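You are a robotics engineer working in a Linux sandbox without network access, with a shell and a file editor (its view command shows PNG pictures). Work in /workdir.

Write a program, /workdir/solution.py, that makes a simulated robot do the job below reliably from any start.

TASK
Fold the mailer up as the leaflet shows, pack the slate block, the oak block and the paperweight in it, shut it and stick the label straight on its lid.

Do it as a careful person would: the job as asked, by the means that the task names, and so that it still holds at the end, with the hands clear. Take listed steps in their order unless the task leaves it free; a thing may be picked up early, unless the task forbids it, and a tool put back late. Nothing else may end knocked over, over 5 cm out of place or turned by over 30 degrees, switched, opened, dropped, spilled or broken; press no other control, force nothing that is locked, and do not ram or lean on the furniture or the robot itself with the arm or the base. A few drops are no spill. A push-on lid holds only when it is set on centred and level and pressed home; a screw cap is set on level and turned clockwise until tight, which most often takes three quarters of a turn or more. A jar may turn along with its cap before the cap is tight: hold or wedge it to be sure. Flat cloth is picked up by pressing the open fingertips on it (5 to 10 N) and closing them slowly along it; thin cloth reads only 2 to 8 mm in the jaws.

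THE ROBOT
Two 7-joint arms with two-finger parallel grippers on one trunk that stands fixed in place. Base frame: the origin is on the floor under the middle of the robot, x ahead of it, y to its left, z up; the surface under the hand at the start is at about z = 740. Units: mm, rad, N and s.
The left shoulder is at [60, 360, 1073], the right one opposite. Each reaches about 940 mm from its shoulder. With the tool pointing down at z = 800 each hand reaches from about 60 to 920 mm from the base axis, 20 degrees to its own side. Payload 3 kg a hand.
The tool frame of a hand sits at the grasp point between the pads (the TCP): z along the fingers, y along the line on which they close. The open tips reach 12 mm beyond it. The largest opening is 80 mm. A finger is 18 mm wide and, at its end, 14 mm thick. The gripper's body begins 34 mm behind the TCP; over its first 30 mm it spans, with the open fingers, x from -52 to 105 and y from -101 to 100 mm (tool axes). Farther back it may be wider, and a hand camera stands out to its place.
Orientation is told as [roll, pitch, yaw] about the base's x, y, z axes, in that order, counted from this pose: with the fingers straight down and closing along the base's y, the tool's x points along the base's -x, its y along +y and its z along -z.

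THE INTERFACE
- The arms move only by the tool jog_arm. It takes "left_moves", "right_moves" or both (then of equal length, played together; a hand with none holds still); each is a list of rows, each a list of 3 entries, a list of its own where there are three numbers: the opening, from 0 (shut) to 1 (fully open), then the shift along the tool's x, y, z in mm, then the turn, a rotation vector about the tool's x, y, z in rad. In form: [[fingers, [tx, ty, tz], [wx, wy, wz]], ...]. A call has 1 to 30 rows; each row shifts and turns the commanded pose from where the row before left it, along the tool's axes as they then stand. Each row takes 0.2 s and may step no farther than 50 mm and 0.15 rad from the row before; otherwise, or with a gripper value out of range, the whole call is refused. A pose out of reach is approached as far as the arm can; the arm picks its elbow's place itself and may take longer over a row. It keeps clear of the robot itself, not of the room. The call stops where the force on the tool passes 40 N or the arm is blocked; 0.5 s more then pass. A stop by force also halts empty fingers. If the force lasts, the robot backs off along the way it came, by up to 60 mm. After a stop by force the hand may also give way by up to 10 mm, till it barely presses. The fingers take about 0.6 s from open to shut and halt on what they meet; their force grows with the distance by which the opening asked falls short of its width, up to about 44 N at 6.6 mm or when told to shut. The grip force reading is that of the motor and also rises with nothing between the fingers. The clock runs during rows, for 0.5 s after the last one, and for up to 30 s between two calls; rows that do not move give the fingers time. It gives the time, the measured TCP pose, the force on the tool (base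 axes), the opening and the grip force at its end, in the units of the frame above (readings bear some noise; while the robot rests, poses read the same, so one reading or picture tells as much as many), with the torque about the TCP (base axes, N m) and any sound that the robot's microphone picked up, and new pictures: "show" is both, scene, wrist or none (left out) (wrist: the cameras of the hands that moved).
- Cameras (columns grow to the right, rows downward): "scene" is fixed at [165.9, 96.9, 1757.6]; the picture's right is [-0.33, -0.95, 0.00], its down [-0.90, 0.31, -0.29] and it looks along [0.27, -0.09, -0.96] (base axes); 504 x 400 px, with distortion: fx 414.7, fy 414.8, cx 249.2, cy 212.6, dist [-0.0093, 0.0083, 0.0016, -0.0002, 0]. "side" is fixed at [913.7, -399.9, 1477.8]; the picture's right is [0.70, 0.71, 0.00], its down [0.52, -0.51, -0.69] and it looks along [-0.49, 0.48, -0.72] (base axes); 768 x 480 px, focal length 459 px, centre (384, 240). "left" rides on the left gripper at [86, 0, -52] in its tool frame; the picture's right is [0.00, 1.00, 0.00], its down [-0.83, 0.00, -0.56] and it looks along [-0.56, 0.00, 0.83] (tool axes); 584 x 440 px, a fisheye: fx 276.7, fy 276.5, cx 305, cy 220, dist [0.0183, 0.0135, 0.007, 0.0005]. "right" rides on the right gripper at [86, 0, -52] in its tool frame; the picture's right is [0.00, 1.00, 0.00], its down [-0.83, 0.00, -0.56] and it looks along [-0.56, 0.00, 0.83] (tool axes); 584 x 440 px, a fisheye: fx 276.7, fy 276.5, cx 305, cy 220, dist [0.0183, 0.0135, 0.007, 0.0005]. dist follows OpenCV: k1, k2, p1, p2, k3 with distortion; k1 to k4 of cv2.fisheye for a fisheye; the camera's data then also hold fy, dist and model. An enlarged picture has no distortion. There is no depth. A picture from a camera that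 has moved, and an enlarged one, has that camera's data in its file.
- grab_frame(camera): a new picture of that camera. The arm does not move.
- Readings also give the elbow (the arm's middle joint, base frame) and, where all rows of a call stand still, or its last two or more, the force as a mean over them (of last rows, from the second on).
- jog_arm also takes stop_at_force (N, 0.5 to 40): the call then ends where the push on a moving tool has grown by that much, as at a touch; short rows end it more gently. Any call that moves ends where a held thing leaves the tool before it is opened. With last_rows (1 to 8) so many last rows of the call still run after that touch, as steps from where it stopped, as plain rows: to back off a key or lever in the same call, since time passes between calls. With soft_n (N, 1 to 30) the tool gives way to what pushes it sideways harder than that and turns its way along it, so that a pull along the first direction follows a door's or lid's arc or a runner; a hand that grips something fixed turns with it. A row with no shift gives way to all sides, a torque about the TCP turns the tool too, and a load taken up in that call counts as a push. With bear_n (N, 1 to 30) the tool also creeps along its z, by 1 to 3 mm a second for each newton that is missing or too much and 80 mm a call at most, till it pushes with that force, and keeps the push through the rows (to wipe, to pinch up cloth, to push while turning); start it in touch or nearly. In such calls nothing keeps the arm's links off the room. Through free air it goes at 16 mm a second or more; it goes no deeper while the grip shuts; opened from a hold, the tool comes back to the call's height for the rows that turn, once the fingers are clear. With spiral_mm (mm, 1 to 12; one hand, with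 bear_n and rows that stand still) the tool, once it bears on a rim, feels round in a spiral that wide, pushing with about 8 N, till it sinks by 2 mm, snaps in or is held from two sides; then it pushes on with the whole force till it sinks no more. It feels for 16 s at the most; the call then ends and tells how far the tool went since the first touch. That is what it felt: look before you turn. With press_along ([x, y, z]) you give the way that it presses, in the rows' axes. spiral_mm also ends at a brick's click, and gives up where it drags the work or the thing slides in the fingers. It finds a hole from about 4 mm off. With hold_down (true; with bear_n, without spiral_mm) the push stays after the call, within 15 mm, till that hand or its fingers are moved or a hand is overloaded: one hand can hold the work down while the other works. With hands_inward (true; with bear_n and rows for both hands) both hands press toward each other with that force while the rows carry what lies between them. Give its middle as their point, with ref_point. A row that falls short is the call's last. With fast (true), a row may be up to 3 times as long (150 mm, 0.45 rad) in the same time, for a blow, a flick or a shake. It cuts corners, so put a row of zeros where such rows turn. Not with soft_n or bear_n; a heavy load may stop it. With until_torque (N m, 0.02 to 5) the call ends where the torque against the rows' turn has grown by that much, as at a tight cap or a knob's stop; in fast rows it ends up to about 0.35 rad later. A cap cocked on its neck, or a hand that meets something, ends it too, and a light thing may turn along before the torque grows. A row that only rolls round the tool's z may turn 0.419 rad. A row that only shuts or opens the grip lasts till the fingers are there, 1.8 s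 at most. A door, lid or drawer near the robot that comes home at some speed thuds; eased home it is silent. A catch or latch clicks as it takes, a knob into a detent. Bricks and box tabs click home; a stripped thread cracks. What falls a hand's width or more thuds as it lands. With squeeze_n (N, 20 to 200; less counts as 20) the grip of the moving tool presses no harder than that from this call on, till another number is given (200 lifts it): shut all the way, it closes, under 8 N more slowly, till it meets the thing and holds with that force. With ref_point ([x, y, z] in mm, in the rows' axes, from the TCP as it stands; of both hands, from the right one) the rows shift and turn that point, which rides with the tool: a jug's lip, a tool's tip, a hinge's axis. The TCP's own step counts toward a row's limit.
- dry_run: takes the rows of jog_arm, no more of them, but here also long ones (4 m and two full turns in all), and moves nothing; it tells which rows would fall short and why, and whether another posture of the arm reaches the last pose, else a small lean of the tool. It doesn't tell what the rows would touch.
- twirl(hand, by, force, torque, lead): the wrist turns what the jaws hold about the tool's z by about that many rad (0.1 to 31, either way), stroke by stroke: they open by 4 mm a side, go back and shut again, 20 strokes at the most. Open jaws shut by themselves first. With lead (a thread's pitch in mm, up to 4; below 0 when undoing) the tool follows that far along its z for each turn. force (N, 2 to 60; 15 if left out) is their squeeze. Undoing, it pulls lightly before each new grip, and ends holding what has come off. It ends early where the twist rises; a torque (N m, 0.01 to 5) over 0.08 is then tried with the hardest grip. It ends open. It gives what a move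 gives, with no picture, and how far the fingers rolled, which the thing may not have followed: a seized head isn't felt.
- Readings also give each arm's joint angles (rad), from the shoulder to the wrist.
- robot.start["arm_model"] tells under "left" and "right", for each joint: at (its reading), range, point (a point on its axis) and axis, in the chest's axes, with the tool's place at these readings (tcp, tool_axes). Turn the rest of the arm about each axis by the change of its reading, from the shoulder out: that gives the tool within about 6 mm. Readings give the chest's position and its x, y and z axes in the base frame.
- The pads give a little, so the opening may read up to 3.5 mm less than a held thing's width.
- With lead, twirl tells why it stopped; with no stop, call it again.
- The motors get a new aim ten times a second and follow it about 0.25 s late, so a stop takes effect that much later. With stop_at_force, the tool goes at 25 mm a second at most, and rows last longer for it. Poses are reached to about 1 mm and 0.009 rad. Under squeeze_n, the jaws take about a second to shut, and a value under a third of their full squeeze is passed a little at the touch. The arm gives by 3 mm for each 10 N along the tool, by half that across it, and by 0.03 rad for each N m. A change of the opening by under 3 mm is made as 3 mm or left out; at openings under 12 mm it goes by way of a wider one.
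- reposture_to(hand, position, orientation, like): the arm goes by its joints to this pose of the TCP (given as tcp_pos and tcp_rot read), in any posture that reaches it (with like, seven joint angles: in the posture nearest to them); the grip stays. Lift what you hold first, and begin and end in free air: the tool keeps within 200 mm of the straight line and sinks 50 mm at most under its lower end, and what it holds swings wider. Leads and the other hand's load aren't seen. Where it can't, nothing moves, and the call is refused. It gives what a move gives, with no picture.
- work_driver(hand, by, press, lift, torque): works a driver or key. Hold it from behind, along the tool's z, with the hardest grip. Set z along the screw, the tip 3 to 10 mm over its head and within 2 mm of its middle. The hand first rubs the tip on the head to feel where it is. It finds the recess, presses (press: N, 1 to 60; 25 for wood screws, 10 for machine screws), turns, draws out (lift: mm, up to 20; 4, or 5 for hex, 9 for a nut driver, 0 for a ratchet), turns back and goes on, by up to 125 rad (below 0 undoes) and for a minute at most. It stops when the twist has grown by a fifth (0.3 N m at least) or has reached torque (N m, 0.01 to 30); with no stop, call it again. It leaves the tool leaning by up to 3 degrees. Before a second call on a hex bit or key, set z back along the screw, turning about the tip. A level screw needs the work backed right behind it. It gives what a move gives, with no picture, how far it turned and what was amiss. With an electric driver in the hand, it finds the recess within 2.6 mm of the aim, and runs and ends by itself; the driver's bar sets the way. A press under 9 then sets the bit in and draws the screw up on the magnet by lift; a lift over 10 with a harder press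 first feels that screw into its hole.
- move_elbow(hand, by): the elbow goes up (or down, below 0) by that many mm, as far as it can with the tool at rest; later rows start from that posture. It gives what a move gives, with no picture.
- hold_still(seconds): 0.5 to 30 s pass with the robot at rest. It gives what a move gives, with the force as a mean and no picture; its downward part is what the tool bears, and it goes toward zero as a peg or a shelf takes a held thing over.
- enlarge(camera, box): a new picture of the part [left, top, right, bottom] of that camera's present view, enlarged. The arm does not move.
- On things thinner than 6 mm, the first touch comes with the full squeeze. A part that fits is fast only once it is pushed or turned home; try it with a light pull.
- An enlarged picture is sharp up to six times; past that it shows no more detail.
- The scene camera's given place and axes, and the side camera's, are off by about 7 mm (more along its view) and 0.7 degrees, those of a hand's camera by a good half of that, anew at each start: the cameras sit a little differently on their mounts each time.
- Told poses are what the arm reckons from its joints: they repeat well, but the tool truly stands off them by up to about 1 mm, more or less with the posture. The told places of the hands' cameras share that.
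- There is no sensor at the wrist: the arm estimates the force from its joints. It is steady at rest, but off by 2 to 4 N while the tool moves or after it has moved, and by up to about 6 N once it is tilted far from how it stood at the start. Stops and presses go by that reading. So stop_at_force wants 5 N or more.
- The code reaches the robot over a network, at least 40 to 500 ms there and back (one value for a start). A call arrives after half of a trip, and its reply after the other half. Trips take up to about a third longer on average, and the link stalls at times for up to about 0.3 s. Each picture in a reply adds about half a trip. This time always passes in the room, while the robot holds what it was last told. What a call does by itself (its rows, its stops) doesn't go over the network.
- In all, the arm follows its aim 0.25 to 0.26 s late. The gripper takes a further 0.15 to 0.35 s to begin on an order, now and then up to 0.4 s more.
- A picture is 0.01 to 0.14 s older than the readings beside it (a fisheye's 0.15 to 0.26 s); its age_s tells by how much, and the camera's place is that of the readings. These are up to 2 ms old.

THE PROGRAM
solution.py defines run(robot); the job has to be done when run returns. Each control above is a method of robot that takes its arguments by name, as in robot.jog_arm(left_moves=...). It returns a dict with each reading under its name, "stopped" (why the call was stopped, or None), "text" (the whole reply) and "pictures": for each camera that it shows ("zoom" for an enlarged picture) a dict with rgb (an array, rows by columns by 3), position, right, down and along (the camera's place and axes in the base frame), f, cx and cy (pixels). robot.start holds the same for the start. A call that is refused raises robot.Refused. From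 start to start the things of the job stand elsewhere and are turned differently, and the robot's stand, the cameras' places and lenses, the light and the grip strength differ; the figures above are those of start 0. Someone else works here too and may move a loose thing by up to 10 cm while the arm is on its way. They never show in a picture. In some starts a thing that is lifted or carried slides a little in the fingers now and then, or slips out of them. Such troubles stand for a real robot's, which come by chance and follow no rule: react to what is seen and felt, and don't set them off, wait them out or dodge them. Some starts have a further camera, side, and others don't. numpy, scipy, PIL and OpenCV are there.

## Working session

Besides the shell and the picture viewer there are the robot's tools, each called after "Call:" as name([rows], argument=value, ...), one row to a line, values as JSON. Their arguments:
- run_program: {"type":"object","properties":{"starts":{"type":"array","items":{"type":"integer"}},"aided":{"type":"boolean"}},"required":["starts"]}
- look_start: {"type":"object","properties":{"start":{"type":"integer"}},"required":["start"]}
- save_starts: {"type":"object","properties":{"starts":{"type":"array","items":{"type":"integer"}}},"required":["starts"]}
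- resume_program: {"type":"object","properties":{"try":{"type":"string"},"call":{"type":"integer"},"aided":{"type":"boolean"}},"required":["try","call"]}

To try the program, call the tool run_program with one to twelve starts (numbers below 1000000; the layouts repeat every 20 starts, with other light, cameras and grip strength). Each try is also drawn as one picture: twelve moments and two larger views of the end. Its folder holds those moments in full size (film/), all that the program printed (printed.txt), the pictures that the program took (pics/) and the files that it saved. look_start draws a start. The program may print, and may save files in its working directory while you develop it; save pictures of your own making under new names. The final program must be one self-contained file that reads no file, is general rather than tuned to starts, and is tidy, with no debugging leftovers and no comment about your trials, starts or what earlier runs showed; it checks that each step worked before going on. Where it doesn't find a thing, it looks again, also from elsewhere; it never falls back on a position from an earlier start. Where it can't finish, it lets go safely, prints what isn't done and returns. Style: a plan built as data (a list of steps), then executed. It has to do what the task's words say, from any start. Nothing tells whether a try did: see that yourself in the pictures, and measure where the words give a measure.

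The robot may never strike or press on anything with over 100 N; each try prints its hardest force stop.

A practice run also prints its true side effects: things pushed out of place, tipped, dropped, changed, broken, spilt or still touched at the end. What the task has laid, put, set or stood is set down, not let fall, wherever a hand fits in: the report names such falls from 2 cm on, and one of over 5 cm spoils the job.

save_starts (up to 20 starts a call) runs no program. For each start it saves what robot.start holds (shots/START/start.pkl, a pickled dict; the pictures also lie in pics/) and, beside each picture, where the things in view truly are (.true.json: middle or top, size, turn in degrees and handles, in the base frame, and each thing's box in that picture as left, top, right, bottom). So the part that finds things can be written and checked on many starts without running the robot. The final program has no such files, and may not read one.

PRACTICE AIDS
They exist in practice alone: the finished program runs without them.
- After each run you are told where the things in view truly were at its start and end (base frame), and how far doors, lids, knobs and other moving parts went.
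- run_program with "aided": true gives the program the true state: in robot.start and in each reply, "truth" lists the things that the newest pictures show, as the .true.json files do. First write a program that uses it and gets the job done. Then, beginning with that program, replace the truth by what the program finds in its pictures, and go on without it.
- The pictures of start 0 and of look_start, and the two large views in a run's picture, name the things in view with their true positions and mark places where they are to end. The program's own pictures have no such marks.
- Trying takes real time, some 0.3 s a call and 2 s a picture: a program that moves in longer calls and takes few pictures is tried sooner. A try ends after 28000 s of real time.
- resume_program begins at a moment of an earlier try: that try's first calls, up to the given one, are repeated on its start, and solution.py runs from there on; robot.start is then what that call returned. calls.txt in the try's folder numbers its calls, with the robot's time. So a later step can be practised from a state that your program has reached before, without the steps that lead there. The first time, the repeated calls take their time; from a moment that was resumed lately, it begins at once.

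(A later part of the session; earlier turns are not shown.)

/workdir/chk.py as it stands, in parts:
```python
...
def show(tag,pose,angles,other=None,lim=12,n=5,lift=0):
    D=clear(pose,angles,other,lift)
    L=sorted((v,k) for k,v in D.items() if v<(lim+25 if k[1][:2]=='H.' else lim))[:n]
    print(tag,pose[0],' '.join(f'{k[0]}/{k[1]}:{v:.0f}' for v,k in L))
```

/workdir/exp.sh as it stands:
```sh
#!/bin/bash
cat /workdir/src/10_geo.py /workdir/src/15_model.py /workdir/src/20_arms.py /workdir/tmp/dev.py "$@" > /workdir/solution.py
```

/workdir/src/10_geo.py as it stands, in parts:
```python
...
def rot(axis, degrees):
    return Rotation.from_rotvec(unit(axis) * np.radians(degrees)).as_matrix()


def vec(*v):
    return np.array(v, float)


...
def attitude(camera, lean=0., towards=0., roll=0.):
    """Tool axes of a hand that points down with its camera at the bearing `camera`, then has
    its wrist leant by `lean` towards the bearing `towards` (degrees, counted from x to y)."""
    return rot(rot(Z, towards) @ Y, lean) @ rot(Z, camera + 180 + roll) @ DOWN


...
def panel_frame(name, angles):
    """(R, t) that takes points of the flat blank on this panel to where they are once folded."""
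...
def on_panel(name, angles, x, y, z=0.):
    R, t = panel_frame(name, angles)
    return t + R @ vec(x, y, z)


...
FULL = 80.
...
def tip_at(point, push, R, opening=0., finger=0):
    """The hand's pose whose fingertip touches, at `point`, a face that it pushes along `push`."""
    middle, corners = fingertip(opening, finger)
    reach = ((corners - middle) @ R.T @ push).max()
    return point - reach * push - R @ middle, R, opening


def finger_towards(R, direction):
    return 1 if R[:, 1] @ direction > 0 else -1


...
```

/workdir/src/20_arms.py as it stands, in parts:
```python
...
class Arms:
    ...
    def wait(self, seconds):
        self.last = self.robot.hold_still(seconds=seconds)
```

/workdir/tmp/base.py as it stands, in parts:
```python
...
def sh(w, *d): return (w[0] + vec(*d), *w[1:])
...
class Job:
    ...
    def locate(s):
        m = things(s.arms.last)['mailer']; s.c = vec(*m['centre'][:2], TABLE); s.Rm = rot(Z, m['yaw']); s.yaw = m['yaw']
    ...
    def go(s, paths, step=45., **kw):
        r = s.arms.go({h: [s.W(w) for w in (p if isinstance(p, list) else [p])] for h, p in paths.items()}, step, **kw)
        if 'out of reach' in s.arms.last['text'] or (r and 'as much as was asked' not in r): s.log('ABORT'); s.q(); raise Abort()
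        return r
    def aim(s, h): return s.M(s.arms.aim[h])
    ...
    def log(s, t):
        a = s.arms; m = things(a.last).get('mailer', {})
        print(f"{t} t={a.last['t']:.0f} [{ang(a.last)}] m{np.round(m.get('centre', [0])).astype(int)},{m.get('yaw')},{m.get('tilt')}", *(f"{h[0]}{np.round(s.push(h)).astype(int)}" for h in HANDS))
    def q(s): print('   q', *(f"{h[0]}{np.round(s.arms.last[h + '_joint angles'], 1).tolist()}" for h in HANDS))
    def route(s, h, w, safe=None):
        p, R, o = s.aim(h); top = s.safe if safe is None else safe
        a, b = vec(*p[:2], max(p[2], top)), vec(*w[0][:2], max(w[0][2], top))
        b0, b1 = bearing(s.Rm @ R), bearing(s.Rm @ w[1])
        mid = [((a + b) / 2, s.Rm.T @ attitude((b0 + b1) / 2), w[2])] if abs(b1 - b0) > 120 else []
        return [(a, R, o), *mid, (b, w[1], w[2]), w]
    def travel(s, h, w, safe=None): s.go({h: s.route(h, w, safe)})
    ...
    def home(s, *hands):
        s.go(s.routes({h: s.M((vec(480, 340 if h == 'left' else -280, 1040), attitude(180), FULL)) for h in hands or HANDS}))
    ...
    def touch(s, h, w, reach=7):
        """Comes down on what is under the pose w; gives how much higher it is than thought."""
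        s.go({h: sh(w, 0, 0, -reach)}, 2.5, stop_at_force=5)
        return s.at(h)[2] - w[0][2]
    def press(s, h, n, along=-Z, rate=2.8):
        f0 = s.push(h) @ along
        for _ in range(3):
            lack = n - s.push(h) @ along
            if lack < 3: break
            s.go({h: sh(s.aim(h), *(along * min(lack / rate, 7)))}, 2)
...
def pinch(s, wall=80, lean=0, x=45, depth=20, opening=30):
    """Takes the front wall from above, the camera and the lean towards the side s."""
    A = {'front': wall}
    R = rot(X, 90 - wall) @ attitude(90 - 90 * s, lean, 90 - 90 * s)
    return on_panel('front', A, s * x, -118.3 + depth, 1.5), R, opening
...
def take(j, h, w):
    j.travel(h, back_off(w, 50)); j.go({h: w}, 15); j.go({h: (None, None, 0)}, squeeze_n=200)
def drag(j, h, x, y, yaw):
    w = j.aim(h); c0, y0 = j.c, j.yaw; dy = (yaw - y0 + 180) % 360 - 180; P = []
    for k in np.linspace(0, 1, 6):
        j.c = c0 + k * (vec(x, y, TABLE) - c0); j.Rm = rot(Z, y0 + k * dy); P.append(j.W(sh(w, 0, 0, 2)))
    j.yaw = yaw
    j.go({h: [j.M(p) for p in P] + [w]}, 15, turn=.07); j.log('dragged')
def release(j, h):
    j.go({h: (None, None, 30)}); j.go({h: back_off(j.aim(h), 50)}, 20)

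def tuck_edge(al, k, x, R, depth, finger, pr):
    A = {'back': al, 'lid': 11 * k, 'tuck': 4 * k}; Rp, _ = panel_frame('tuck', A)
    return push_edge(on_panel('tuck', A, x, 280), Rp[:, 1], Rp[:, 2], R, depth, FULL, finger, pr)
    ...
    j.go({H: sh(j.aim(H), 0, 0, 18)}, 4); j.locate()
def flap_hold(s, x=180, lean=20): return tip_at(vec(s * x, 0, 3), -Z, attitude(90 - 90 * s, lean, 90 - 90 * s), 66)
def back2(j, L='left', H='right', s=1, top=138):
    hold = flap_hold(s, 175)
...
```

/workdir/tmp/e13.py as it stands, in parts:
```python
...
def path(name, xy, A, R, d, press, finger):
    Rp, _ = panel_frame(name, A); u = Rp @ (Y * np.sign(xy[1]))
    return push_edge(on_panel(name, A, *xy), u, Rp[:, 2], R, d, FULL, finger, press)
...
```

Call:
resume_program(try="029_start8", call=39, aided=true)

```text
start 8: the program ran to its end; ended at 129 s after 23 calls; force stops 0; side effects: none; picture: runs/038_start8/film.png
truly, at the start (base frame, mm): mailer middle [555.0, 78.0, 741.0], turned -90.0 degrees; slate block middle [777.0, -94.0, 748.0], turned -9.0 degrees; mailer inside top [559.0, 78.0, 743.0], turned -90.0 degrees; oak block middle [777.0, -162.0, 748.0], turned 4.0 degrees; paperweight middle [607.0, -241.0, 749.0], turned -11.0 degrees; label middle [692.0, 383.0, 815.0], turned -107.0 degrees; mailer left front ear middle [473.0, 191.0, 741.0], turned to -0.0 degrees (shut 90.0, open 0.0); mailer left outer wall middle [556.0, 205.0, 741.0], turned to -0.0 degrees (shut 90.0, open 0.0); mailer left wall top middle [556.0, 242.0, 741.0], turned to -0.0 degrees (shut 90.0, open 0.0); mailer left inner wall middle [557.0, 278.0, 741.0], turned to -0.0 degrees (shut 90.0, open 0.0); mailer front wall middle [471.0, 78.0, 741.0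], turned to 0.0 degrees (shut 90.0, open 0.0); mailer left back ear middle [640.0, 190.0, 741.0], turned to 0.0 degrees (shut 90.0, open 0.0); mailer back wall middle [640.0, 77.0, 741.0], turned to -0.0 degrees (shut 90.0, open 0.0); mailer right inner wall middle [554.0, -122.0, 741.0], turned to -0.0 degrees (shut 90.0, open 0.0); mailer right wall top middle [554.0, -86.0, 741.0], turned to -0.0 degrees (shut 90.0, open 0.0); mailer right outer wall middle [554.0, -49.0, 741.0], turned to -0.0 degrees (shut 90.0, open 0.0)
truly, at the end (base frame, mm): mailer middle [466.0, 2.0, 764.0], turned -90.0 degrees; slate block middle [777.0, -94.0, 748.0], turned -9.0 degrees; mailer inside top [470.0, 2.0, 764.0], turned -90.0 degrees; oak block middle [777.0, -162.0, 748.0], turned 4.0 degrees; paperweight middle [607.0, -241.0, 749.0], turned -11.0 degrees; label middle [692.0, 383.0, 815.0], turned -107.0 degrees; mailer right front ear middle [428.0, -111.0, 817.0], turned to -1.0 degrees (shut 90.0, open 0.0); mailer right wall top middle [466.0, -162.0, 765.0], turned to -0.0 degrees (shut 90.0, open 0.0); mailer right inner wall middle [467.0, -198.0, 765.0], turned to -0.0 degrees (shut 90.0, open 0.0); mailer right outer wall middle [466.0, -125.0, 764.0], turned to 0.6 degrees (shut 90.0, open 0.0); mailer tuck flap middle [709.0, 3.0, 743.0], turned to 1.2 degrees (shut 90.0, open 0.0); mailer front wall middle [428.0, 2.0, 818.0], turned to 80.4 degrees (shut 90.0, open 0.0); mailer right back ear middle [545.0, -111.0, 742.0], turned to 0.1 degrees (shut 90.0, open 0.0); mailer lid middle [629.0, 2.0, 742.0], turned to 0.5 degrees (shut 90.0, open 0.0); mailer right lid wing middle [629.0, -104.0, 742.0], turned to 0.2 degrees (shut 90.0, open 0.0); mailer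 left lid wing middle [628.0, 109.0, 742.0], turned to 0.0 degrees (shut 90.0, open 0.0)
truly, parts that move: mailer left front ear turns from 90 (shut) to 0 (open) degrees: -0 at the start, -1 to -0 on the way, -1 at the end; mailer left outer wall turns from 90 (shut) to 0 (open) degrees: -0 at the start, -0 to 0.1 on the way, 0.1 at the end; mailer left wall top turns from 90 (shut) to 0 (open) degrees: -0 at the start, -0 to -0 on the way, -0 at the end; mailer left inner wall turns from 90 (shut) to 0 (open) degrees: -0 at the start, -0 to -0 on the way, -0 at the end; mailer front wall turns from 90 (shut) to 0 (open) degrees: 0 at the start, 0 to 86.6 on the way, 80.4 at the end; mailer left back ear turns from 90 (shut) to 0 (open) degrees: 0 at the start, 0 to 0 on the way, 0 at the end; mailer back wall turns from 90 (shut) to 0 (open) degrees: -0 at the start, -1.6 to 64.8 on the way, 24.8 at the end; mailer right inner wall turns from 90 (shut) to 0 (open) degrees: -0 at the start, -0 to -0 on the way, -0 at the end
pinched t=89 [F=80] m[460  60 742],-90.0,0 l[3 2 2] r[-1  0 -1]
dragged t=91 [F=80] m[459   1 742],-90.0,0 l[3 2 2] r[ 1  0 -2]
tilted t=94 [B=-2 F=45] m[461  -1 785],-90.0,5 l[4 4 2] r[-1  0 -1]
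None
   q l[0.1, 0.8, 0.1, 1.6, 1.2, 0.9, -0.7] r[1.1, 0.3, -0.1, 2.5, -1.9, 0.7, 1.2]
under t=99 [B=-2 F=45] m[461   0 784],-90.0,5 l[1 2 1] r[-1  1 -1]
down t=101 [B=2 F=87] m[460   1 748],-90.0,7 l[0 4 1] r[ 0  1 -3]
released t=104 [B=2 F=80] m[460   1 748],-90.0,7 l[0 3 2] r[ 0 -2  0]
held t=113 [B=9 F=80 L=6] m[460   1 741],-90.0,0 l[0 1 1] r[ -4   3 -16]
16 t=114 [B=15 F=80 L=10] m[460   1 741],-90.0,0 l[ 3 -1  2] r[ -3   3 -15]
25 t=116 [B=23 F=80 K=2 L=11] m[460   2 741],-90.0,0 l[ 2 -1  2] r[ -3   2 -15]
40 t=117 [B=38 F=80 K=2 L=11] m[460   2 741],-90.0,0 l[0 0 3] r[ -3   2 -15]
55 t=119 [B=53 F=80 K=2 L=10] m[460   2 741],-90.0,0 l[1 2 2] r[ -2   2 -14]
66 t=120 [B=65 F=80 K=2 L=10] m[460   2 741],-90.0,0 l[2 1 2] r[ -2   1 -14]
   q l[0.3, 0.3, 0.1, 2.1, 1.0, 0.7, -0.4] r[0.4, 0.6, 0.2, 2.2, 0.1, 0.6, 0.6]
rest t=123 [B=26 F=80] m[460   2 741],-90.0,0 l[-2  3  0] r[ -3   2 -15]
NOTE 128.8 left hand out of reach, approached as far as the arm can: row 17 (row 17: the arm is stretched; short by 5.0 mm and 0.035 rad)
ABORT t=129 [F=80] m[466   2 764],-90.0,25 l[-1  3 -1] r[-1 -3  0]
   q l[0.5, 1.2, -0.1, 0.4, 0.3, 1.7, 0.4] r[0.3, -0.2, 0.0, 2.6, 0.6, 0.6, -1.7]
```

```bash
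cd /workdir
cat > tmp/e23.py <<'E'
def tilt(w, deg, up):
    p = vec(0, -51.5, 1.5); Q = rot(X, deg)
    return p + Q @ (w[0] - p) + up * Z, Q @ w[1], 0
def rod(al, k=1, out=0, s=-1):
    R = attitude(-90, np.interp(al, [15, 60, 110], [56, 40, 30]), 90 - 90 * s); A = {'back': al, 'lid': k * 10, 'tuck': k * 2}
    f = finger_towards(R, s * X); push = panel_frame('tuck', A)[0][:, 2]
    corners = np.array([(x, y, z) for x in (-8.7, 8.7) for y in (0, f * 14) for z in (0, 22)]) @ R.T
    e = on_panel('tuck', A, s * (77.5 + out - np.interp(al, [60, 110], [0, 25])), 245)
    return e - (corners @ push).max() * push - R @ vec(0, f * 40, -10), R, FULL
def back4(j, L='left', H='right', s=1, top=139):
    w = pinch(1, x=30, depth=20); take(j, H, w); j.log('pinched'); drag(j, H, 460, 0, -90)
    j.go({H: [tilt(w, 5, 30), tilt(w, 42, 40)]}, 15, turn=.1)
    j.go({L: j.route(L, sh(rod(13, 0, 55), 0, 0, 0), 170)})
    j.go({L: rod(13, 0)}, 15); j.log('under')
    j.go({H: [tilt(w, 25, 25), tilt(w, 0, 0)]}, 15, turn=.1); release(j, H); j.log('released')
    hold = tip_at(vec(45, 0, 3), -Z, attitude(-90, 14, 90), 50)
    j.travel(H, sh(hold, 0, 0, 25), 110); j.go({H: sh(hold, 0, 0, 6)}, 6); j.touch(H, hold); j.press(H, 16); j.log('held')
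    j.go({L: [rod(x) for x in (10, 16, 25, 35, 45, 55, 66)]}, 18); j.log(66)
    j.go({L: [rod(50, .6), rod(38, .3), rod(28, .1)]}, 25); j.log('rest')
    hold = flap_hold(s, 175)
    j.go({H: sh(j.aim(H), 0, 0, 18)}, 4); j.travel(H, sh(hold, 0, 0, 6), 110); j.touch(H, hold); j.press(H, 18); j.log('flap held')
    for al in (50, 70, 90, 110, 130):
        j.go({L: [rod(al - 10, min(1, (al - 30) / 40)), rod(al, min(1, (al - 20) / 40))]}, 18); j.log(al)
    j.go({L: rod(top)}, 8); j.arms.wait(8); j.log(top); j.q()
    j.go({L: [rod(x, (x - 75) / 60) for x in range(130, 70, -10)] + [rod(70, 0), rod(70, 0, 70)]}, 25); j.log('back done')
    j.go({H: sh(j.aim(H), 0, 0, 18)}, 4); j.locate(); j.safe = 270
def main(j):
    back4(j); j.home(); j.log('home')
E
./exp.sh tmp/base.py tmp/e23.py
```

```text
(no output)
```

Call:
resume_program(try="029_start8", call=39, aided=true)

```text
start 8: the program ran to its end; ended at 155 s after 30 calls; force stops 0; side effects: none; picture: runs/039_start8/film.png
truly, at the start (base frame, mm): mailer middle [555.0, 78.0, 741.0], turned -90.0 degrees; slate block middle [777.0, -94.0, 748.0], turned -9.0 degrees; mailer inside top [559.0, 78.0, 743.0], turned -90.0 degrees; oak block middle [777.0, -162.0, 748.0], turned 4.0 degrees; paperweight middle [607.0, -241.0, 749.0], turned -11.0 degrees; label middle [692.0, 383.0, 815.0], turned -107.0 degrees; mailer left front ear middle [473.0, 191.0, 741.0], turned to -0.0 degrees (shut 90.0, open 0.0); mailer left outer wall middle [556.0, 205.0, 741.0], turned to -0.0 degrees (shut 90.0, open 0.0); mailer left wall top middle [556.0, 242.0, 741.0], turned to -0.0 degrees (shut 90.0, open 0.0); mailer left inner wall middle [557.0, 278.0, 741.0], turned to -0.0 degrees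 (shut 90.0, open 0.0); mailer front wall middle [471.0, 78.0, 741.0], turned to 0.0 degrees (shut 90.0, open 0.0); mailer left back ear middle [640.0, 190.0, 741.0], turned to 0.0 degrees (shut 90.0, open 0.0); mailer back wall middle [640.0, 77.0, 741.0], turned to -0.0 degrees (shut 90.0, open 0.0); mailer right inner wall middle [554.0, -122.0, 741.0], turned to -0.0 degrees (shut 90.0, open 0.0); mailer right wall top middle [554.0, -86.0, 741.0], turned to -0.0 degrees (shut 90.0, open 0.0); mailer right outer wall middle [554.0, -49.0, 741.0], turned to -0.0 degrees (shut 90.0, open 0.0)
truly, at the end (base frame, mm): mailer middle [453.0, -1.0, 742.0], turned -89.0 degrees; slate block middle [777.0, -94.0, 748.0], turned -9.0 degrees; mailer inside top [457.0, -1.0, 743.0], turned -89.0 degrees; oak block middle [777.0, -162.0, 748.0], turned 4.0 degrees; paperweight middle [607.0, -241.0, 749.0], turned -11.0 degrees; label middle [692.0, 383.0, 815.0], turned -107.0 degrees; mailer right lid wing middle [528.0, -106.0, 856.0], turned to 0.1 degrees (shut 90.0, open 0.0); polishing cloth middle [485.0, -504.0, 861.0], its own corners [[386.0, -397.0, 861.0], [375.0, -591.0, 861.0], [572.0, -604.0, 862.0], [583.0, -410.0, 862.0]], 100% lying open; mailer left lid wing middle [524.0, 107.0, 856.0], turned to 0.0 degrees (shut 90.0, open 0.0); mailer tuck flap middle [547.0, 1.0, 933.0], turned to -13.3 degrees (shut 90.0, open 0.0); mailer right inner wall middle [457.0, -201.0, 742.0], turned to 0.5 degrees (shut 90.0, open 0.0); mailer right back ear middle [513.0, -112.0, 773.0], turned to -1.1 degrees (shut 90.0, open 0.0); mailer right wall top middle [456.0, -165.0, 742.0], turned to -0.6 degrees (shut 90.0, open 0.0); silver polish tin lid middle [655.0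, -500.0, 879.0], turned -90.0 degrees; mailer right front ear middle [398.0, -115.0, 773.0], turned to -0.9 degrees (shut 90.0, open 0.0); silver polish tin middle [655.0, -500.0, 870.0], turned -90.0 degrees
truly, parts that move: mailer left front ear turns from 90 (shut) to 0 (open) degrees: -0 at the start, -1 to -0 on the way, -1 at the end; mailer left outer wall turns from 90 (shut) to 0 (open) degrees: -0 at the start, -0 to -0 on the way, 0 at the end; mailer left wall top turns from 90 (shut) to 0 (open) degrees: -0 at the start, -0 to -0 on the way, -0 at the end; mailer left inner wall turns from 90 (shut) to 0 (open) degrees: -0 at the start, -0 to -0 on the way, -0 at the end; mailer front wall turns from 90 (shut) to 0 (open) degrees: 0 at the start, 0 to 86.6 on the way, 80.4 at the end; mailer left back ear turns from 90 (shut) to 0 (open) degrees: 0 at the start, -1.2 to 0 on the way, -1.1 at the end; mailer back wall turns from 90 (shut) to 0 (open) degrees: -0 at the start, -0.2 to 90.4 on the way, 90.4 at the end; mailer right inner wall turns from 90 (shut) to 0 (open) degrees: -0 at the start, -0 to 0.7 on the way, 0.5 at the end
pinched t=89 [F=80] m[460  60 742],-90.0,0 l[3 2 2] r[-1  0 -1]
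dragged t=91 [F=80] m[459   1 742],-90.0,0 l[3 2 2] r[ 1  0 -2]
under t=98 [F=46] m[458   0 787],-90.0,7 l[-1  3  2] r[ 0  0 -2]
released t=103 [B=2 F=81] m[459   1 748],-90.0,7 l[-1  3  2] r[-2 -2  0]
held t=112 [B=9 F=80 L=6] m[458   0 741],-90.0,0 l[-1  2  2] r[ -4   4 -14]
66 t=115 [B=65 F=80 L=10] m[458   0 741],-90.0,0 l[1 0 2] r[ -3   3 -13]
rest t=117 [B=27 F=80] m[458   0 741],-90.0,0 l[1 3 2] r[ -3   3 -13]
flap held t=126 [B=27] m[454  -1 742],-89.0,0 l[0 2 1] r[ -1   0 -17]
50 t=128 [B=50 L=5] m[454  -1 742],-89.0,0 l[-1  1  3] r[ -2  -1 -16]
70 t=130 [B=68 L=8] m[454  -1 743],-89.0,1 l[1 1 0] r[ -2  -1 -16]
90 t=131 [B=90 K=-18 L=6 rO=3] m[454  -1 747],-89.0,3 l[  8   1 -11] r[ -2  -1 -16]
110 t=133 [F=80 K=-41 L=5 rBe=-3 rO=3] m[454  -1 746],-89.0,3 l[ 5  4 -7] r[ -2  -1 -16]
130 t=134 [F=80 K=-16 L=6] m[454  -1 742],-89.0,0 l[ 2 -1  1] r[ -1  -1 -16]
139 t=144 [F=80 K=-13 L=11 rBe=-4] m[453  -1 742],-89.0,0 l[-1  1  1] r[ -1  -1 -16]
   q l[0.5, 0.1, 0.3, 2.6, 1.3, 0.3, -0.4] r[-0.2, 0.5, 0.6, 2.6, 0.7, 0.1, -2.0]
back done t=148 [K=-13] m[453  -1 742],-89.0,0 l[0 3 1] r[ -2   0 -17]
home t=155 [K=-13] m[453  -1 742],-89.0,0 l[1 3 2] r[ 1 -1  0]
```

View /workdir/runs/039_start8/film.png

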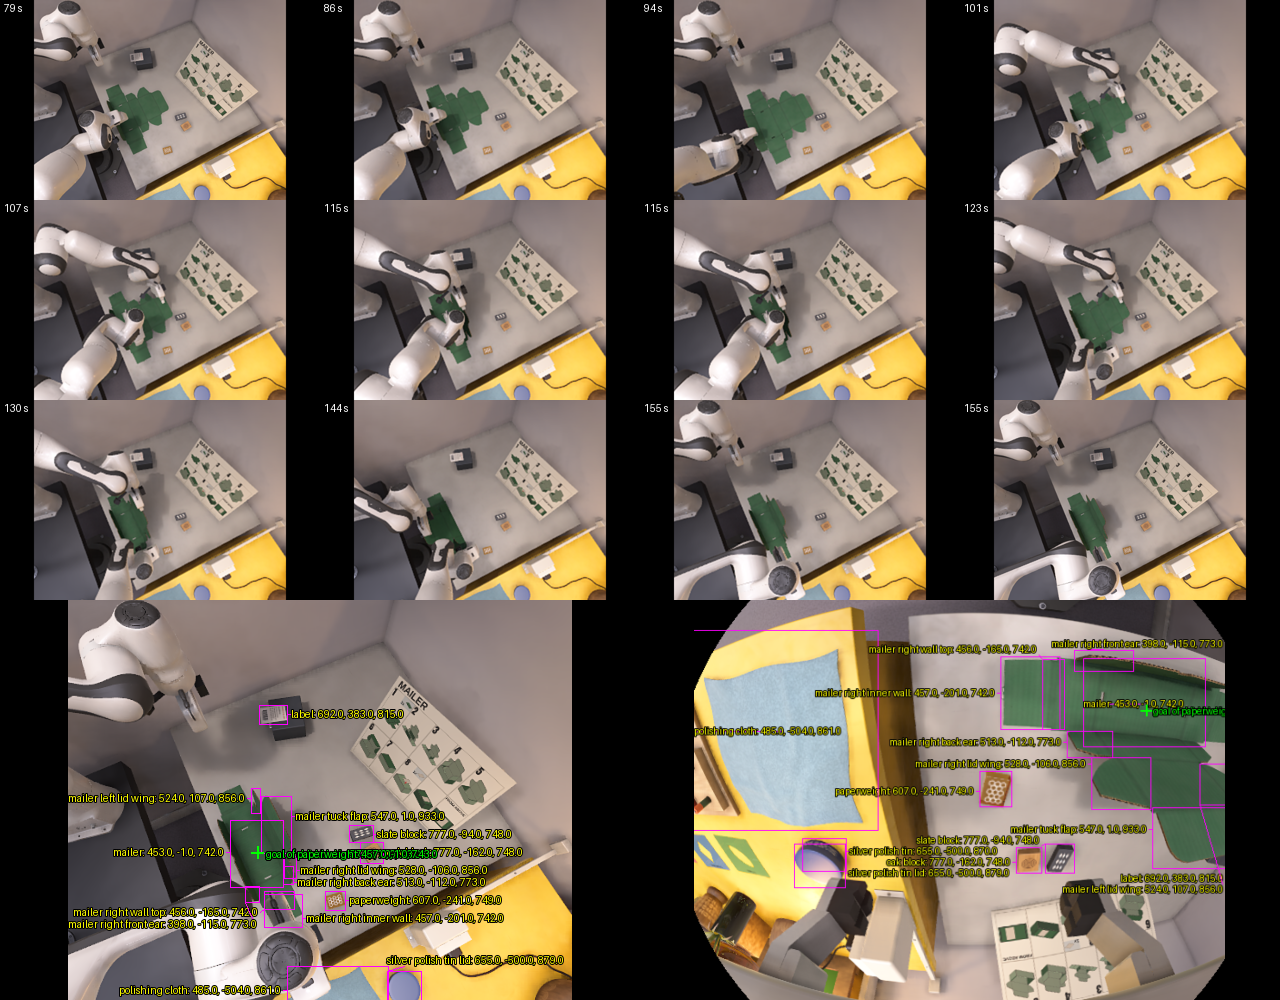

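```bash
cd /workdir; cat > tmp/d3.py <<'E'
import sys; sys.path.insert(0,'/workdir')
from chk import *
def rod(al, k=1, out=0, s=-1):
    R = attitude(-90, np.interp(al, [15, 60, 120], [56, 50, 40]), 90 - 90 * s); A = {'back': al, 'lid': k * 10, 'tuck': k * 2}
    f = finger_towards(R, s * X); push = panel_frame('tuck', A)[0][:, 2]
    corners = np.array([(x, y, z) for x in (-8.7, 8.7) for y in (0, f * 14) for z in (0, 22)]) @ R.T
    e = on_panel('tuck', A, s * (77.5 + out - np.interp(al, [60, 110], [0, 6])), np.interp(al,[30,70,120],[245,258,250]))
    return (e - (corners @ push).max() * push - R @ vec(0, f * 40, -10), R, FULL), dict(A,front=80)
for al in (10,25,40,55,66,80,90,100,110,120,130,139):
    show(al,*rod(al),lim=22,n=7)
E
python3 tmp/d3.py; cat tmp/d1.py | head -50
```

```text
10 [-46.8 237.8  80.5] f+1/tuck:0 body/table:16 f+1/lid:17 body/tuck:18 body/wing-:19 f+1/wing-:22
25 [-46.2 219.3 124.6] f+1/tuck:-0 body/tuck:14 f+1/lid:15 body/wing-:18 f-1/tuck:18 f+1/wing-:20
40 [-45.3 192.  165.2] f+1/tuck:-0 body/tuck:13 f-1/tuck:14 f+1/lid:15 f+1/wing-:18 body/wing-:18
55 [-44.4 154.4 199.8] f+1/tuck:-0 f+1/lid:12 f-1/tuck:13 body/tuck:14 f+1/wing-:14 body/wing-:15
66 [-43.  120.6 218.7] f+1/tuck:-1 f+1/lid:9 f-1/tuck:15 body/tuck:16 f+1/wing-:19 body/wing-:20
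80 [-40.4  72.8 228. ] f+1/tuck:-0 f+1/lid:11 f-1/tuck:14 body/tuck:16
90 [-38.5  41.5 226.9] f+1/tuck:0 f+1/lid:11 f-1/tuck:14 body/tuck:15
100 [-36.7  10.4 221. ] f+1/tuck:0 f+1/lid:11 body/tuck:17 f-1/tuck:18
110 [-35.  -19.9 210.2] f+1/tuck:1 f+1/lid:11 body/tuck:19 f-1/tuck:22
120 [-34.4 -48.6 194.5] f+1/tuck:1 f+1/lid:11
130 [-34.4 -76.3 176. ] f+1/tuck:1 f+1/lid:12
139 [-34.4 -98.6 155. ] f+1/tuck:1 f+1/lid:11 f+1/wing-:21 body/wing-:22
import sys; sys.path.insert(0,'/workdir')
from chk import *
print(attitude(-90), attitude(0,30,0))
# front wall
hold=tip_at(vec(-15,30,3),-Z,attitude(-90,33,90),80)
def front(a,d,press=0):
    A={'front':a}; Rp,_=panel_frame('front',A)
    R=attitude(-90+np.interp(a,[50,90],[-25,0]),np.interp(a,[40,80],[0,15]),-90)
    return push_edge(on_panel('front',A,np.interp(a,[40,100],[30,65]),-118.3),-Rp[:,1],Rp[:,2],R,d,80,finger_towards(R,-X),press),A
for a in (0,15,30,50,70,90,110,125,139):
    p,A=front(a,np.interp(a,[0,8,40,80],[0,5,6,12])); show(f'front {a}',p,A,hold); show('    hold',hold,A)
# back wall
hold=tip_at(vec(-150,0,3),-Z,attitude(180,20,180),80)
def back(a):
    A={'front':79,'back':a,'lid':8*(a>0),'tuck':3*(a>0)}; Rp,_=panel_frame('tuck',A)
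    R=attitude(-90+np.interp(a,[50,90],[25,0]),np.interp(a,[30,70,110,139],[0,25,25,0]),90)
    return push_edge(on_panel('tuck',A,np.interp(a,[40,100],[-30,20]),280),Rp[:,1],Rp[:,2],R,np.interp(a,[0,8,40,80],[0,5,6,25]),80,finger_towards(R,-X)),A
for a in (0,15,30,50,70,90,110,125,136):
    p,A=back(a); show(f'back {a}',p,A,hold); show('    hold',hold,A)
# ears
def ear(wall,s,b,A):
    sy=1 if wall=='back' else -1
    A={**A,(wall+' ear',s):b,wall:79+np.interp(b,[0,15,90,155],[0,12,0,-18])}
    R=attitude(90+90*s,55,90-90*s); Rp,_=panel_frame((wall+' ear',s),A)
    r=np.interp(b,[0,100,155],[41,38,27])
    return tip_at(on_panel((wall+' ear',s),A,s*(90+r),sy*(51.5+np.interp(b,[0,90],[26,19]))),Rp[:,2],R,24,finger_towards(R,sy*Y)),A
A0={'front':79,'back':78}
for wall in ('back','front'):
    for b in (0,20,45,70,90,110,130,155):
        p,A=ear(wall,1,b,A0); show(f'{wall} ear {b}',p,A,hold)
    A0[wall+' ear',1]=90
```

```bash
cd /workdir; python3 - <<'E'
s=open('tmp/e23.py').read()
s=s.replace("np.interp(al, [15, 60, 110], [56, 40, 30])","np.interp(al, [15, 60, 120], [56, 50, 40])").replace("np.interp(al, [60, 110], [0, 25])), 245)","np.interp(al, [60, 110], [0, 6])), np.interp(al, [30, 70, 120], [245, 258, 250]))")
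s=s[:s.index('def main')]
b=open('tmp/base.py').read()
b=b[:b.index('def tuck_edge')]+"def flap_hold(s, x=180, lean=20): return tip_at(vec(s * x, 0, 3), -Z, attitude(90 - 90 * s, lean, 90 - 90 * s), 66)\n"+s
open('tmp/base.py','w').write(b)
E
cat > tmp/ears.py <<'E'
def ear_pose(s, x, y, opening, z=19, lean=57):
    R = attitude(90 + 90 * s, lean, 90 - 90 * s)
    return vec(s * x, y, z) - 12 * R[:, 2], R, opening
def hook(s, side, b, r, opening=30):
    """side +1: back ear. The outer pad's tip pushes the ear at radius r to angle b."""
    return ear_pose(s, 95 + r * np.cos(np.radians(b)), side * (56 + 1.5 - r * np.sin(np.radians(b)) - opening / 2), opening)
E
cat > tmp/d4.py <<'E'
import sys; sys.path.insert(0,'/workdir')
from chk import *
exec(open('tmp/ears.py').read())
def pinch(s, wall=80, lean=0, x=45, depth=20, opening=30):
    A = {'front': wall}
    R = rot(X, 90 - wall) @ attitude(90 - 90 * s, lean, 90 - 90 * s)
    return on_panel('front', A, s * x, -118.3 + depth, 1.5), R, opening
A={'front':84,'back':78}
for lean,x in ((15,55),(25,55),(30,50),(35,45)):
    hold=pinch(-1,84,lean,x,16,3); show(f'hold {lean} {x}',hold,A,lim=20,n=7)
for b,r in ((0,26),(30,28),(50,34),(66,40)):
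    show(f'front {b}',hook(1,-1,b,r),{**A,('front ear',1):b},hold,n=7)
A['front ear',1]=30
for b,r in ((0,26),(30,28),(50,34),(66,40),(72,40)):
    show(f'back {b}',hook(1,1,b,r),{**A,('back ear',1):b},hold,n=7)
for x,o,b in ((145,30,32),(130,30,32),(115,30,50),(100,14,80),(85,14,105),(72,14,125),(72,52,155),(68,56,160)):
    show(f'push {x} {o} {b}',ear_pose(1,x,0,o),{**A,('back ear',1):b,('front ear',1):b},hold,n=8)
E
python3 tmp/d4.py
```

```text
hold 15 55 [-55.  -56.8  52. ] f-1/front:-0 f+1/front:-0 body/front:11 body/front ear-:14
hold 25 55 [-55.  -56.8  52. ] f-1/front:-0 f+1/front:-0 body/front:6 body/front ear-:9 f+1/front ear-:16 f-1/front ear-:16 cam/front ear-:19
hold 30 50 [-50.  -56.8  52. ] f-1/front:-0 f+1/front:-0 body/front:3 body/front ear-:9 cam/front ear-:11 f+1/front ear-:18 f-1/front ear-:18
hold 35 45 [-45.  -56.8  52. ] f-1/front:-0 f+1/front:-0 body/front:1 cam/front ear-:3 body/front ear-:9 strut/front ear-:17 body/back:19
front 0 [131.1 -42.5  25.5] f-1/front ear+:0 bb/inner+:3 bb/table:6 f-1/outer+:7 f+1/outer+:7 f+1/table:12 f-1/table:12
front 30 [129.3 -28.5  25.5] f-1/front ear+:2 bb/inner+:3 bb/table:6 f-1/outer+:7 f+1/outer+:7 f+1/table:12 f-1/table:12
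front 50 [126.9 -16.5  25.5] f-1/front ear+:1 bb/inner+:2 bb/table:6 f+1/outer+:7 f-1/outer+:7 f+1/table:12 f-1/table:12
front 66 [121.3  -6.   25.5] f-1/front ear+:1 bb/inner+:3 bb/table:6 f+1/outer+:7 f-1/outer+:7 body/back ear+:8 f+1/table:12
back 0 [131.1  42.5  25.5] f+1/back ear+:-3 bb/inner+:3 bb/table:6 f+1/outer+:7 f-1/outer+:7 f+1/table:12 f-1/table:12
back 30 [129.3  28.5  25.5] f+1/back ear+:0 bb/inner+:3 bb/table:6 f+1/outer+:7 f-1/outer+:7 f+1/table:12 f-1/table:12
back 50 [126.9  16.5  25.5] f+1/back ear+:1 bb/inner+:2 bb/table:6 f+1/outer+:7 f-1/outer+:7 f-1/front ear+:11 f+1/table:12
back 66 [121.3   6.   25.5] f-1/front ear+:0 f+1/back ear+:1 bb/inner+:3 bb/table:6 f+1/outer+:7 f-1/outer+:7 body/front ear+:11
back 72 [117.4   4.5  25.5] f-1/front ear+:-2 f+1/back ear+:1 bb/inner+:3 bb/table:6 f+1/outer+:7 f-1/outer+:7 body/front ear+:7
push 145 30 32 [155.1   0.   25.5] bb/inner+:3 bb/table:6 f+1/back ear+:7 f-1/front ear+:7 f+1/outer+:7 f-1/outer+:7 f+1/table:12 f-1/table:12
push 130 30 32 [140.1   0.   25.5] f-1/front ear+:-2 f+1/back ear+:-0 bb/inner+:3 bb/table:6 f+1/outer+:7 f-1/outer+:7 f+1/table:12 f-1/table:12
push 115 30 50 [125.1   0.   25.5] f-1/front ear+:-6 f+1/back ear+:-6 bb/inner+:3 bb/table:6 f+1/outer+:7 f-1/outer+:7 f+1/table:12 f-1/table:12
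push 100 14 80 [110.1   0.   25.5] f+1/back ear+:-3 f-1/front ear+:-3 bb/inner+:2 bb/table:6 f+1/outer+:8 f-1/outer+:8 bb/rim+:8 f+1/table:12
push 85 14 105 [95.1  0.  25.5] f-1/front ear+:-1 f+1/back ear+:-0 bb/outer+:2 bb/rim+:2 bb/table:6 bb/inner+:6 f+1/floor:7 f-1/floor:7
push 72 14 125 [82.1  0.  25.5] f-1/front ear+:-0 f+1/back ear+:1 bb/outer+:3 bb/table:6 f+1/floor:6 f-1/floor:6 body/back ear+:7 body/front ear+:7
push 72 52 155 [82.1  0.  25.5] f-1/front ear+:2 bb/outer+:3 f+1/back ear+:3 bb/table:6 f+1/floor:6 f-1/floor:6 f-1/front:7 body/back ear+:8
push 68 56 160 [78.1  0.  25.5] f-1/front ear+:1 f+1/back ear+:3 bb/outer+:3 f-1/front:4 body/back ear+:4 body/back:5 body/front:5 body/front ear+:5
```

```bash
cd /workdir; cat > tmp/ears.py <<'E'
def ear_pose(s, x, y, opening, z=18, lean=54):
    R = attitude(90 + 90 * s, lean, 90 - 90 * s)
    return vec(s * x, y, z) - 12 * R[:, 2], R, opening
def hook(s, side, b, r, opening=30):
    return ear_pose(s, 95 + r * np.cos(np.radians(b)), side * (56 + 1.5 - r * np.sin(np.radians(b)) - opening / 2), opening)
def ears(j, B, s):
    for side in (-1, 1):
        first = ear_pose(s, 121, side * 55, 30)
        if side < 0: j.travel(B, sh(first, s * 40, 0, 15), 270)
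        else: j.go({B: sh(first, s * 40, 0, 0)}, 25)
        j.go({B: first}, 15); j.log('at ear')
        j.go({B: [hook(s, side, b, r) for b, r in ((0, 26), (30, 28), (50, 34), (67, 40))]}, 8); j.log('hooked')
        j.go({B: [hook(s, side, 40, 44), hook(s, side, 22, 62)]}, 15); j.log('left')
    j.go({B: ear_pose(s, 150, 0, 30)}, 20)
    for x, o in ((125, 30), (110, 22), (95, 14), (72, 14), (72, 40), (69, 56)):
        j.go({B: ear_pose(s, x, 0, o)}, 8); j.log(f'push {x} {o}')
    j.arms.wait(8); j.log('held')
    j.go({B: ear_pose(s, 72, 0, 20)}); j.go({B: ear_pose(s, 135, 0, 20)}, 15); j.log('ears done')
E
cat > tmp/e24.py <<'E'
def main(j):
    back4(j); j.home(); j.log('home'); j.locate()
    take(j, 'left', pinch(-1, 82, 25, 52, 17)); j.log('pinched'); drag(j, 'left', 460, 70, -90); j.q()
    ears(j, 'right', 1); j.q()
E
./exp.sh tmp/base.py tmp/ears.py tmp/e24.py
```

```text
(no output)
```

Call:
resume_program(try="029_start8", call=39, aided=true)

```text
start 8: the program ran to its end; ended at 203 s after 53 calls; force stops 0; side effects: gift mailer front is still touched; picture: runs/040_start8/film.png
truly, at the start (base frame, mm): mailer middle [555.0, 78.0, 741.0], turned -90.0 degrees; slate block middle [777.0, -94.0, 748.0], turned -9.0 degrees; mailer inside top [559.0, 78.0, 743.0], turned -90.0 degrees; oak block middle [777.0, -162.0, 748.0], turned 4.0 degrees; paperweight middle [607.0, -241.0, 749.0], turned -11.0 degrees; label middle [692.0, 383.0, 815.0], turned -107.0 degrees; mailer left front ear middle [473.0, 191.0, 741.0], turned to -0.0 degrees (shut 90.0, open 0.0); mailer left outer wall middle [556.0, 205.0, 741.0], turned to -0.0 degrees (shut 90.0, open 0.0); mailer left wall top middle [556.0, 242.0, 741.0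], turned to -0.0 degrees (shut 90.0, open 0.0); mailer left inner wall middle [557.0, 278.0, 741.0], turned to -0.0 degrees (shut 90.0, open 0.0); mailer front wall middle [471.0, 78.0, 741.0], turned to 0.0 degrees (shut 90.0, open 0.0); mailer left back ear middle [640.0, 190.0, 741.0], turned to 0.0 degrees (shut 90.0, open 0.0); mailer back wall middle [640.0, 77.0, 741.0], turned to -0.0 degrees (shut 90.0, open 0.0); mailer right inner wall middle [554.0, -122.0, 741.0], turned to -0.0 degrees (shut 90.0, open 0.0); mailer right wall top middle [554.0, -86.0, 741.0], turned to -0.0 degrees (shut 90.0, open 0.0); mailer right outer wall middle [554.0, -49.0, 741.0], turned to -0.0 degrees (shut 90.0, open 0.0)
truly, at the end (base frame, mm): mailer middle [462.0, 71.0, 742.0], turned -90.0 degrees; slate block middle [777.0, -94.0, 748.0], turned -9.0 degrees; mailer inside top [466.0, 71.0, 744.0], turned -90.0 degrees; oak block middle [777.0, -162.0, 748.0], turned 4.0 degrees; paperweight middle [607.0, -241.0, 749.0], turned -11.0 degrees; label middle [692.0, 383.0, 815.0], turned -107.0 degrees; mailer right wall top middle [461.0, -93.0, 744.0], turned to -0.6 degrees (shut 90.0, open 0.0); mailer right outer wall middle [461.0, -56.0, 743.0], turned to 0.3 degrees (shut 90.0, open 0.0); mailer front wall middle [405.0, 71.0, 775.0], turned to 81.7 degrees (shut 90.0, open 0.0); mailer right inner wall middle [461.0, -129.0, 744.0], turned to 0.6 degrees (shut 90.0, open 0.0); mailer right front ear middle [413.0, -40.0, 776.0], turned to 19.6 degrees (shut 90.0, open 0.0); mailer left front ear middle [406.0, 184.0, 773.0], turned to -0.9 degrees (shut 90.0, open 0.0); mailer right back ear middle [522.0, -41.0, 774.0], turned to 15.7 degrees (shut 90.0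, open 0.0); mailer left outer wall middle [462.0, 198.0, 742.0], turned to 0.4 degrees (shut 90.0, open 0.0); mailer left wall top middle [462.0, 235.0, 742.0], turned to -0.0 degrees (shut 90.0, open 0.0); mailer back wall middle [529.0, 71.0, 772.0], turned to 62.0 degrees (shut 90.0, open 0.0)
truly, parts that move: mailer left front ear turns from 90 (shut) to 0 (open) degrees: -0 at the start, -1 to -0 on the way, -0.9 at the end; mailer left outer wall turns from 90 (shut) to 0 (open) degrees: -0 at the start, -0 to 0.4 on the way, 0.4 at the end; mailer left wall top turns from 90 (shut) to 0 (open) degrees: -0 at the start, -0 to -0 on the way, -0 at the end; mailer left inner wall turns from 90 (shut) to 0 (open) degrees: -0 at the start, -0 to -0 on the way, -0 at the end; mailer front wall turns from 90 (shut) to 0 (open) degrees: 0 at the start, 0 to 86.8 on the way, 81.7 at the end; mailer left back ear turns from 90 (shut) to 0 (open) degrees: 0 at the start, -1.2 to 0 on the way, -1.2 at the end; mailer back wall turns from 90 (shut) to 0 (open) degrees: -0 at the start, -0.2 to 109.2 on the way, 62 at the end; mailer right inner wall turns from 90 (shut) to 0 (open) degrees: -0 at the start, -0 to 1 on the way, 0.6 at the end
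-90.0,7 l[1 3 1] r[-1  0 -2]
released t=104 [F=81] m[459   0 748],-90.0,7 l[0 3 1] r[-1 -2  0]
held t=113 [B=9 F=80 L=6] m[458   0 741],-90.0,0 l[0 3 1] r[ -4   4 -18]
66 t=116 [B=65 F=80 K=2 L=10] m[459   0 741],-90.0,0 l[0 1 3] r[ -3   3 -17]
rest t=118 [B=27 F=80] m[459   0 741],-90.0,0 l[1 2 0] r[ -3   3 -18]
flap held t=127 [B=27] m[455  -1 742],-89.0,0 l[0 1 0] r[  1   1 -17]
50 t=129 [F=80 L=5] m[455  -1 744],-89.0,1 l[-1  2 -1] r[  1   1 -15]
70 t=130 [F=80 L=8] m[455  -1 746],-89.0,2 l[0 0 3] r[  1   0 -16]
90 t=132 [B=89 L=8] m[455  -1 742],-89.0,0 l[ 1 -1  1] r[  0   1 -16]
110 t=134 [B=109 L=8] m[455  -1 742],-89.0,0 l[-1  1  1] r[  1   1 -16]
130 t=135 [F=80 L=7] m[455  -1 742],-89.0,0 l[1 1 1] r[  1   0 -16]
139 t=145 [F=80 L=11 rBe=-3] m[454  -1 742],-89.0,0 l[1 2 0] r[  1   0 -16]
   q l[0.4, -0.0, 0.4, 2.7, 1.6, 0.5, -0.7] r[-0.3, 0.5, 0.6, 2.6, 0.7, 0.1, -1.9]
back done t=149 [B=78] m[454  -1 742],-89.0,0 l[-1  3  0] r[  0   0 -16]
home t=156 [] m[455  -1 742],-89.0,0 l[1 1 1] r[ 0 -1  0]
pinched t=162 [B=77 F=81] m[457  -1 742],-89.0,0 l[2 1 0] r[-1 -1  0]
dragged t=164 [B=76 F=82] m[462  70 742],-90.0,0 l[0 2 0] r[-1 -1  0]
   q l[1.0, 0.3, -0.3, 2.6, 1.9, 0.4, -2.7] r[-0.8, -0.6, 0.9, 2.5, 0.5, 1.1, -0.2]
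at ear t=171 [B=73 F=82] m[462  70 742],-90.0,0 l[2 3 0] r[-3 -4 -1]
hooked t=173 [B=73 F=81 rFe=58] m[464  72 742],-89.0,0 l[4 2 2] r[-4 -1  1]
left t=175 [B=72 F=82 rFe=26] m[462  70 742],-90.0,0 l[3 2 3] r[-2 -4  0]
at ear t=177 [B=72 F=82 rFe=26] m[462  70 742],-90.0,0 l[3 2 4] r[-2 -4  1]
hooked t=180 [B=92 F=82 rBe=62 rFe=26] m[461  71 742],-90.0,0 l[3 3 2] r[-3 -5  0]
left t=181 [B=78 F=82 rBe=28 rFe=26] m[462  70 742],-90.0,0 l[2 2 2] r[-3 -3  0]
push 125 30 t=183 [B=78 F=82 rBe=28 rFe=26] m[462  70 742],-90.0,0 l[2 3 2] r[-2 -3  0]
push 110 22 t=185 [B=78 F=82 rBe=28 rFe=24] m[462  70 742],-90.0,0 l[2 2 2] r[-2 -2  0]
push 95 14 t=187 [B=75 F=82 rBe=28 rFe=27] m[462  72 742],-90.0,0 l[7 3 0] r[-9 -3 -2]
push 72 14 t=188 [B=64 F=82 rBe=36 rFe=35] m[461  81 742],-89.0,0 l[23  9 -3] r[-32 -10 -10]
push 72 40 t=189 [B=58 F=83 rBe=17 rFe=24] m[458  83 742],-90.0,0 l[30  8 -3] r[-33 -12  -8]
push 69 56 t=191 [B=59 F=84 rBe=6 rFe=15] m[457  83 742],-91.0,0 l[31  9 -1] r[-37 -12  -9]
held t=200 [B=59 F=84 rBe=6 rFe=14] m[457  84 741],-91.0,0 l[32  9 -2] r[-36 -10  -8]
ears done t=203 [B=62 F=82 rBe=16 rFe=20] m[462  71 742],-90.0,0 l[2 2 1] r[-2 -3  1]
   q l[1.0, 0.3, -0.3, 2.6, 1.9, 0.3, -2.7] r[-0.5, 0.8, 0.9, 2.3, 1.5, 0.3, 0.3]
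```

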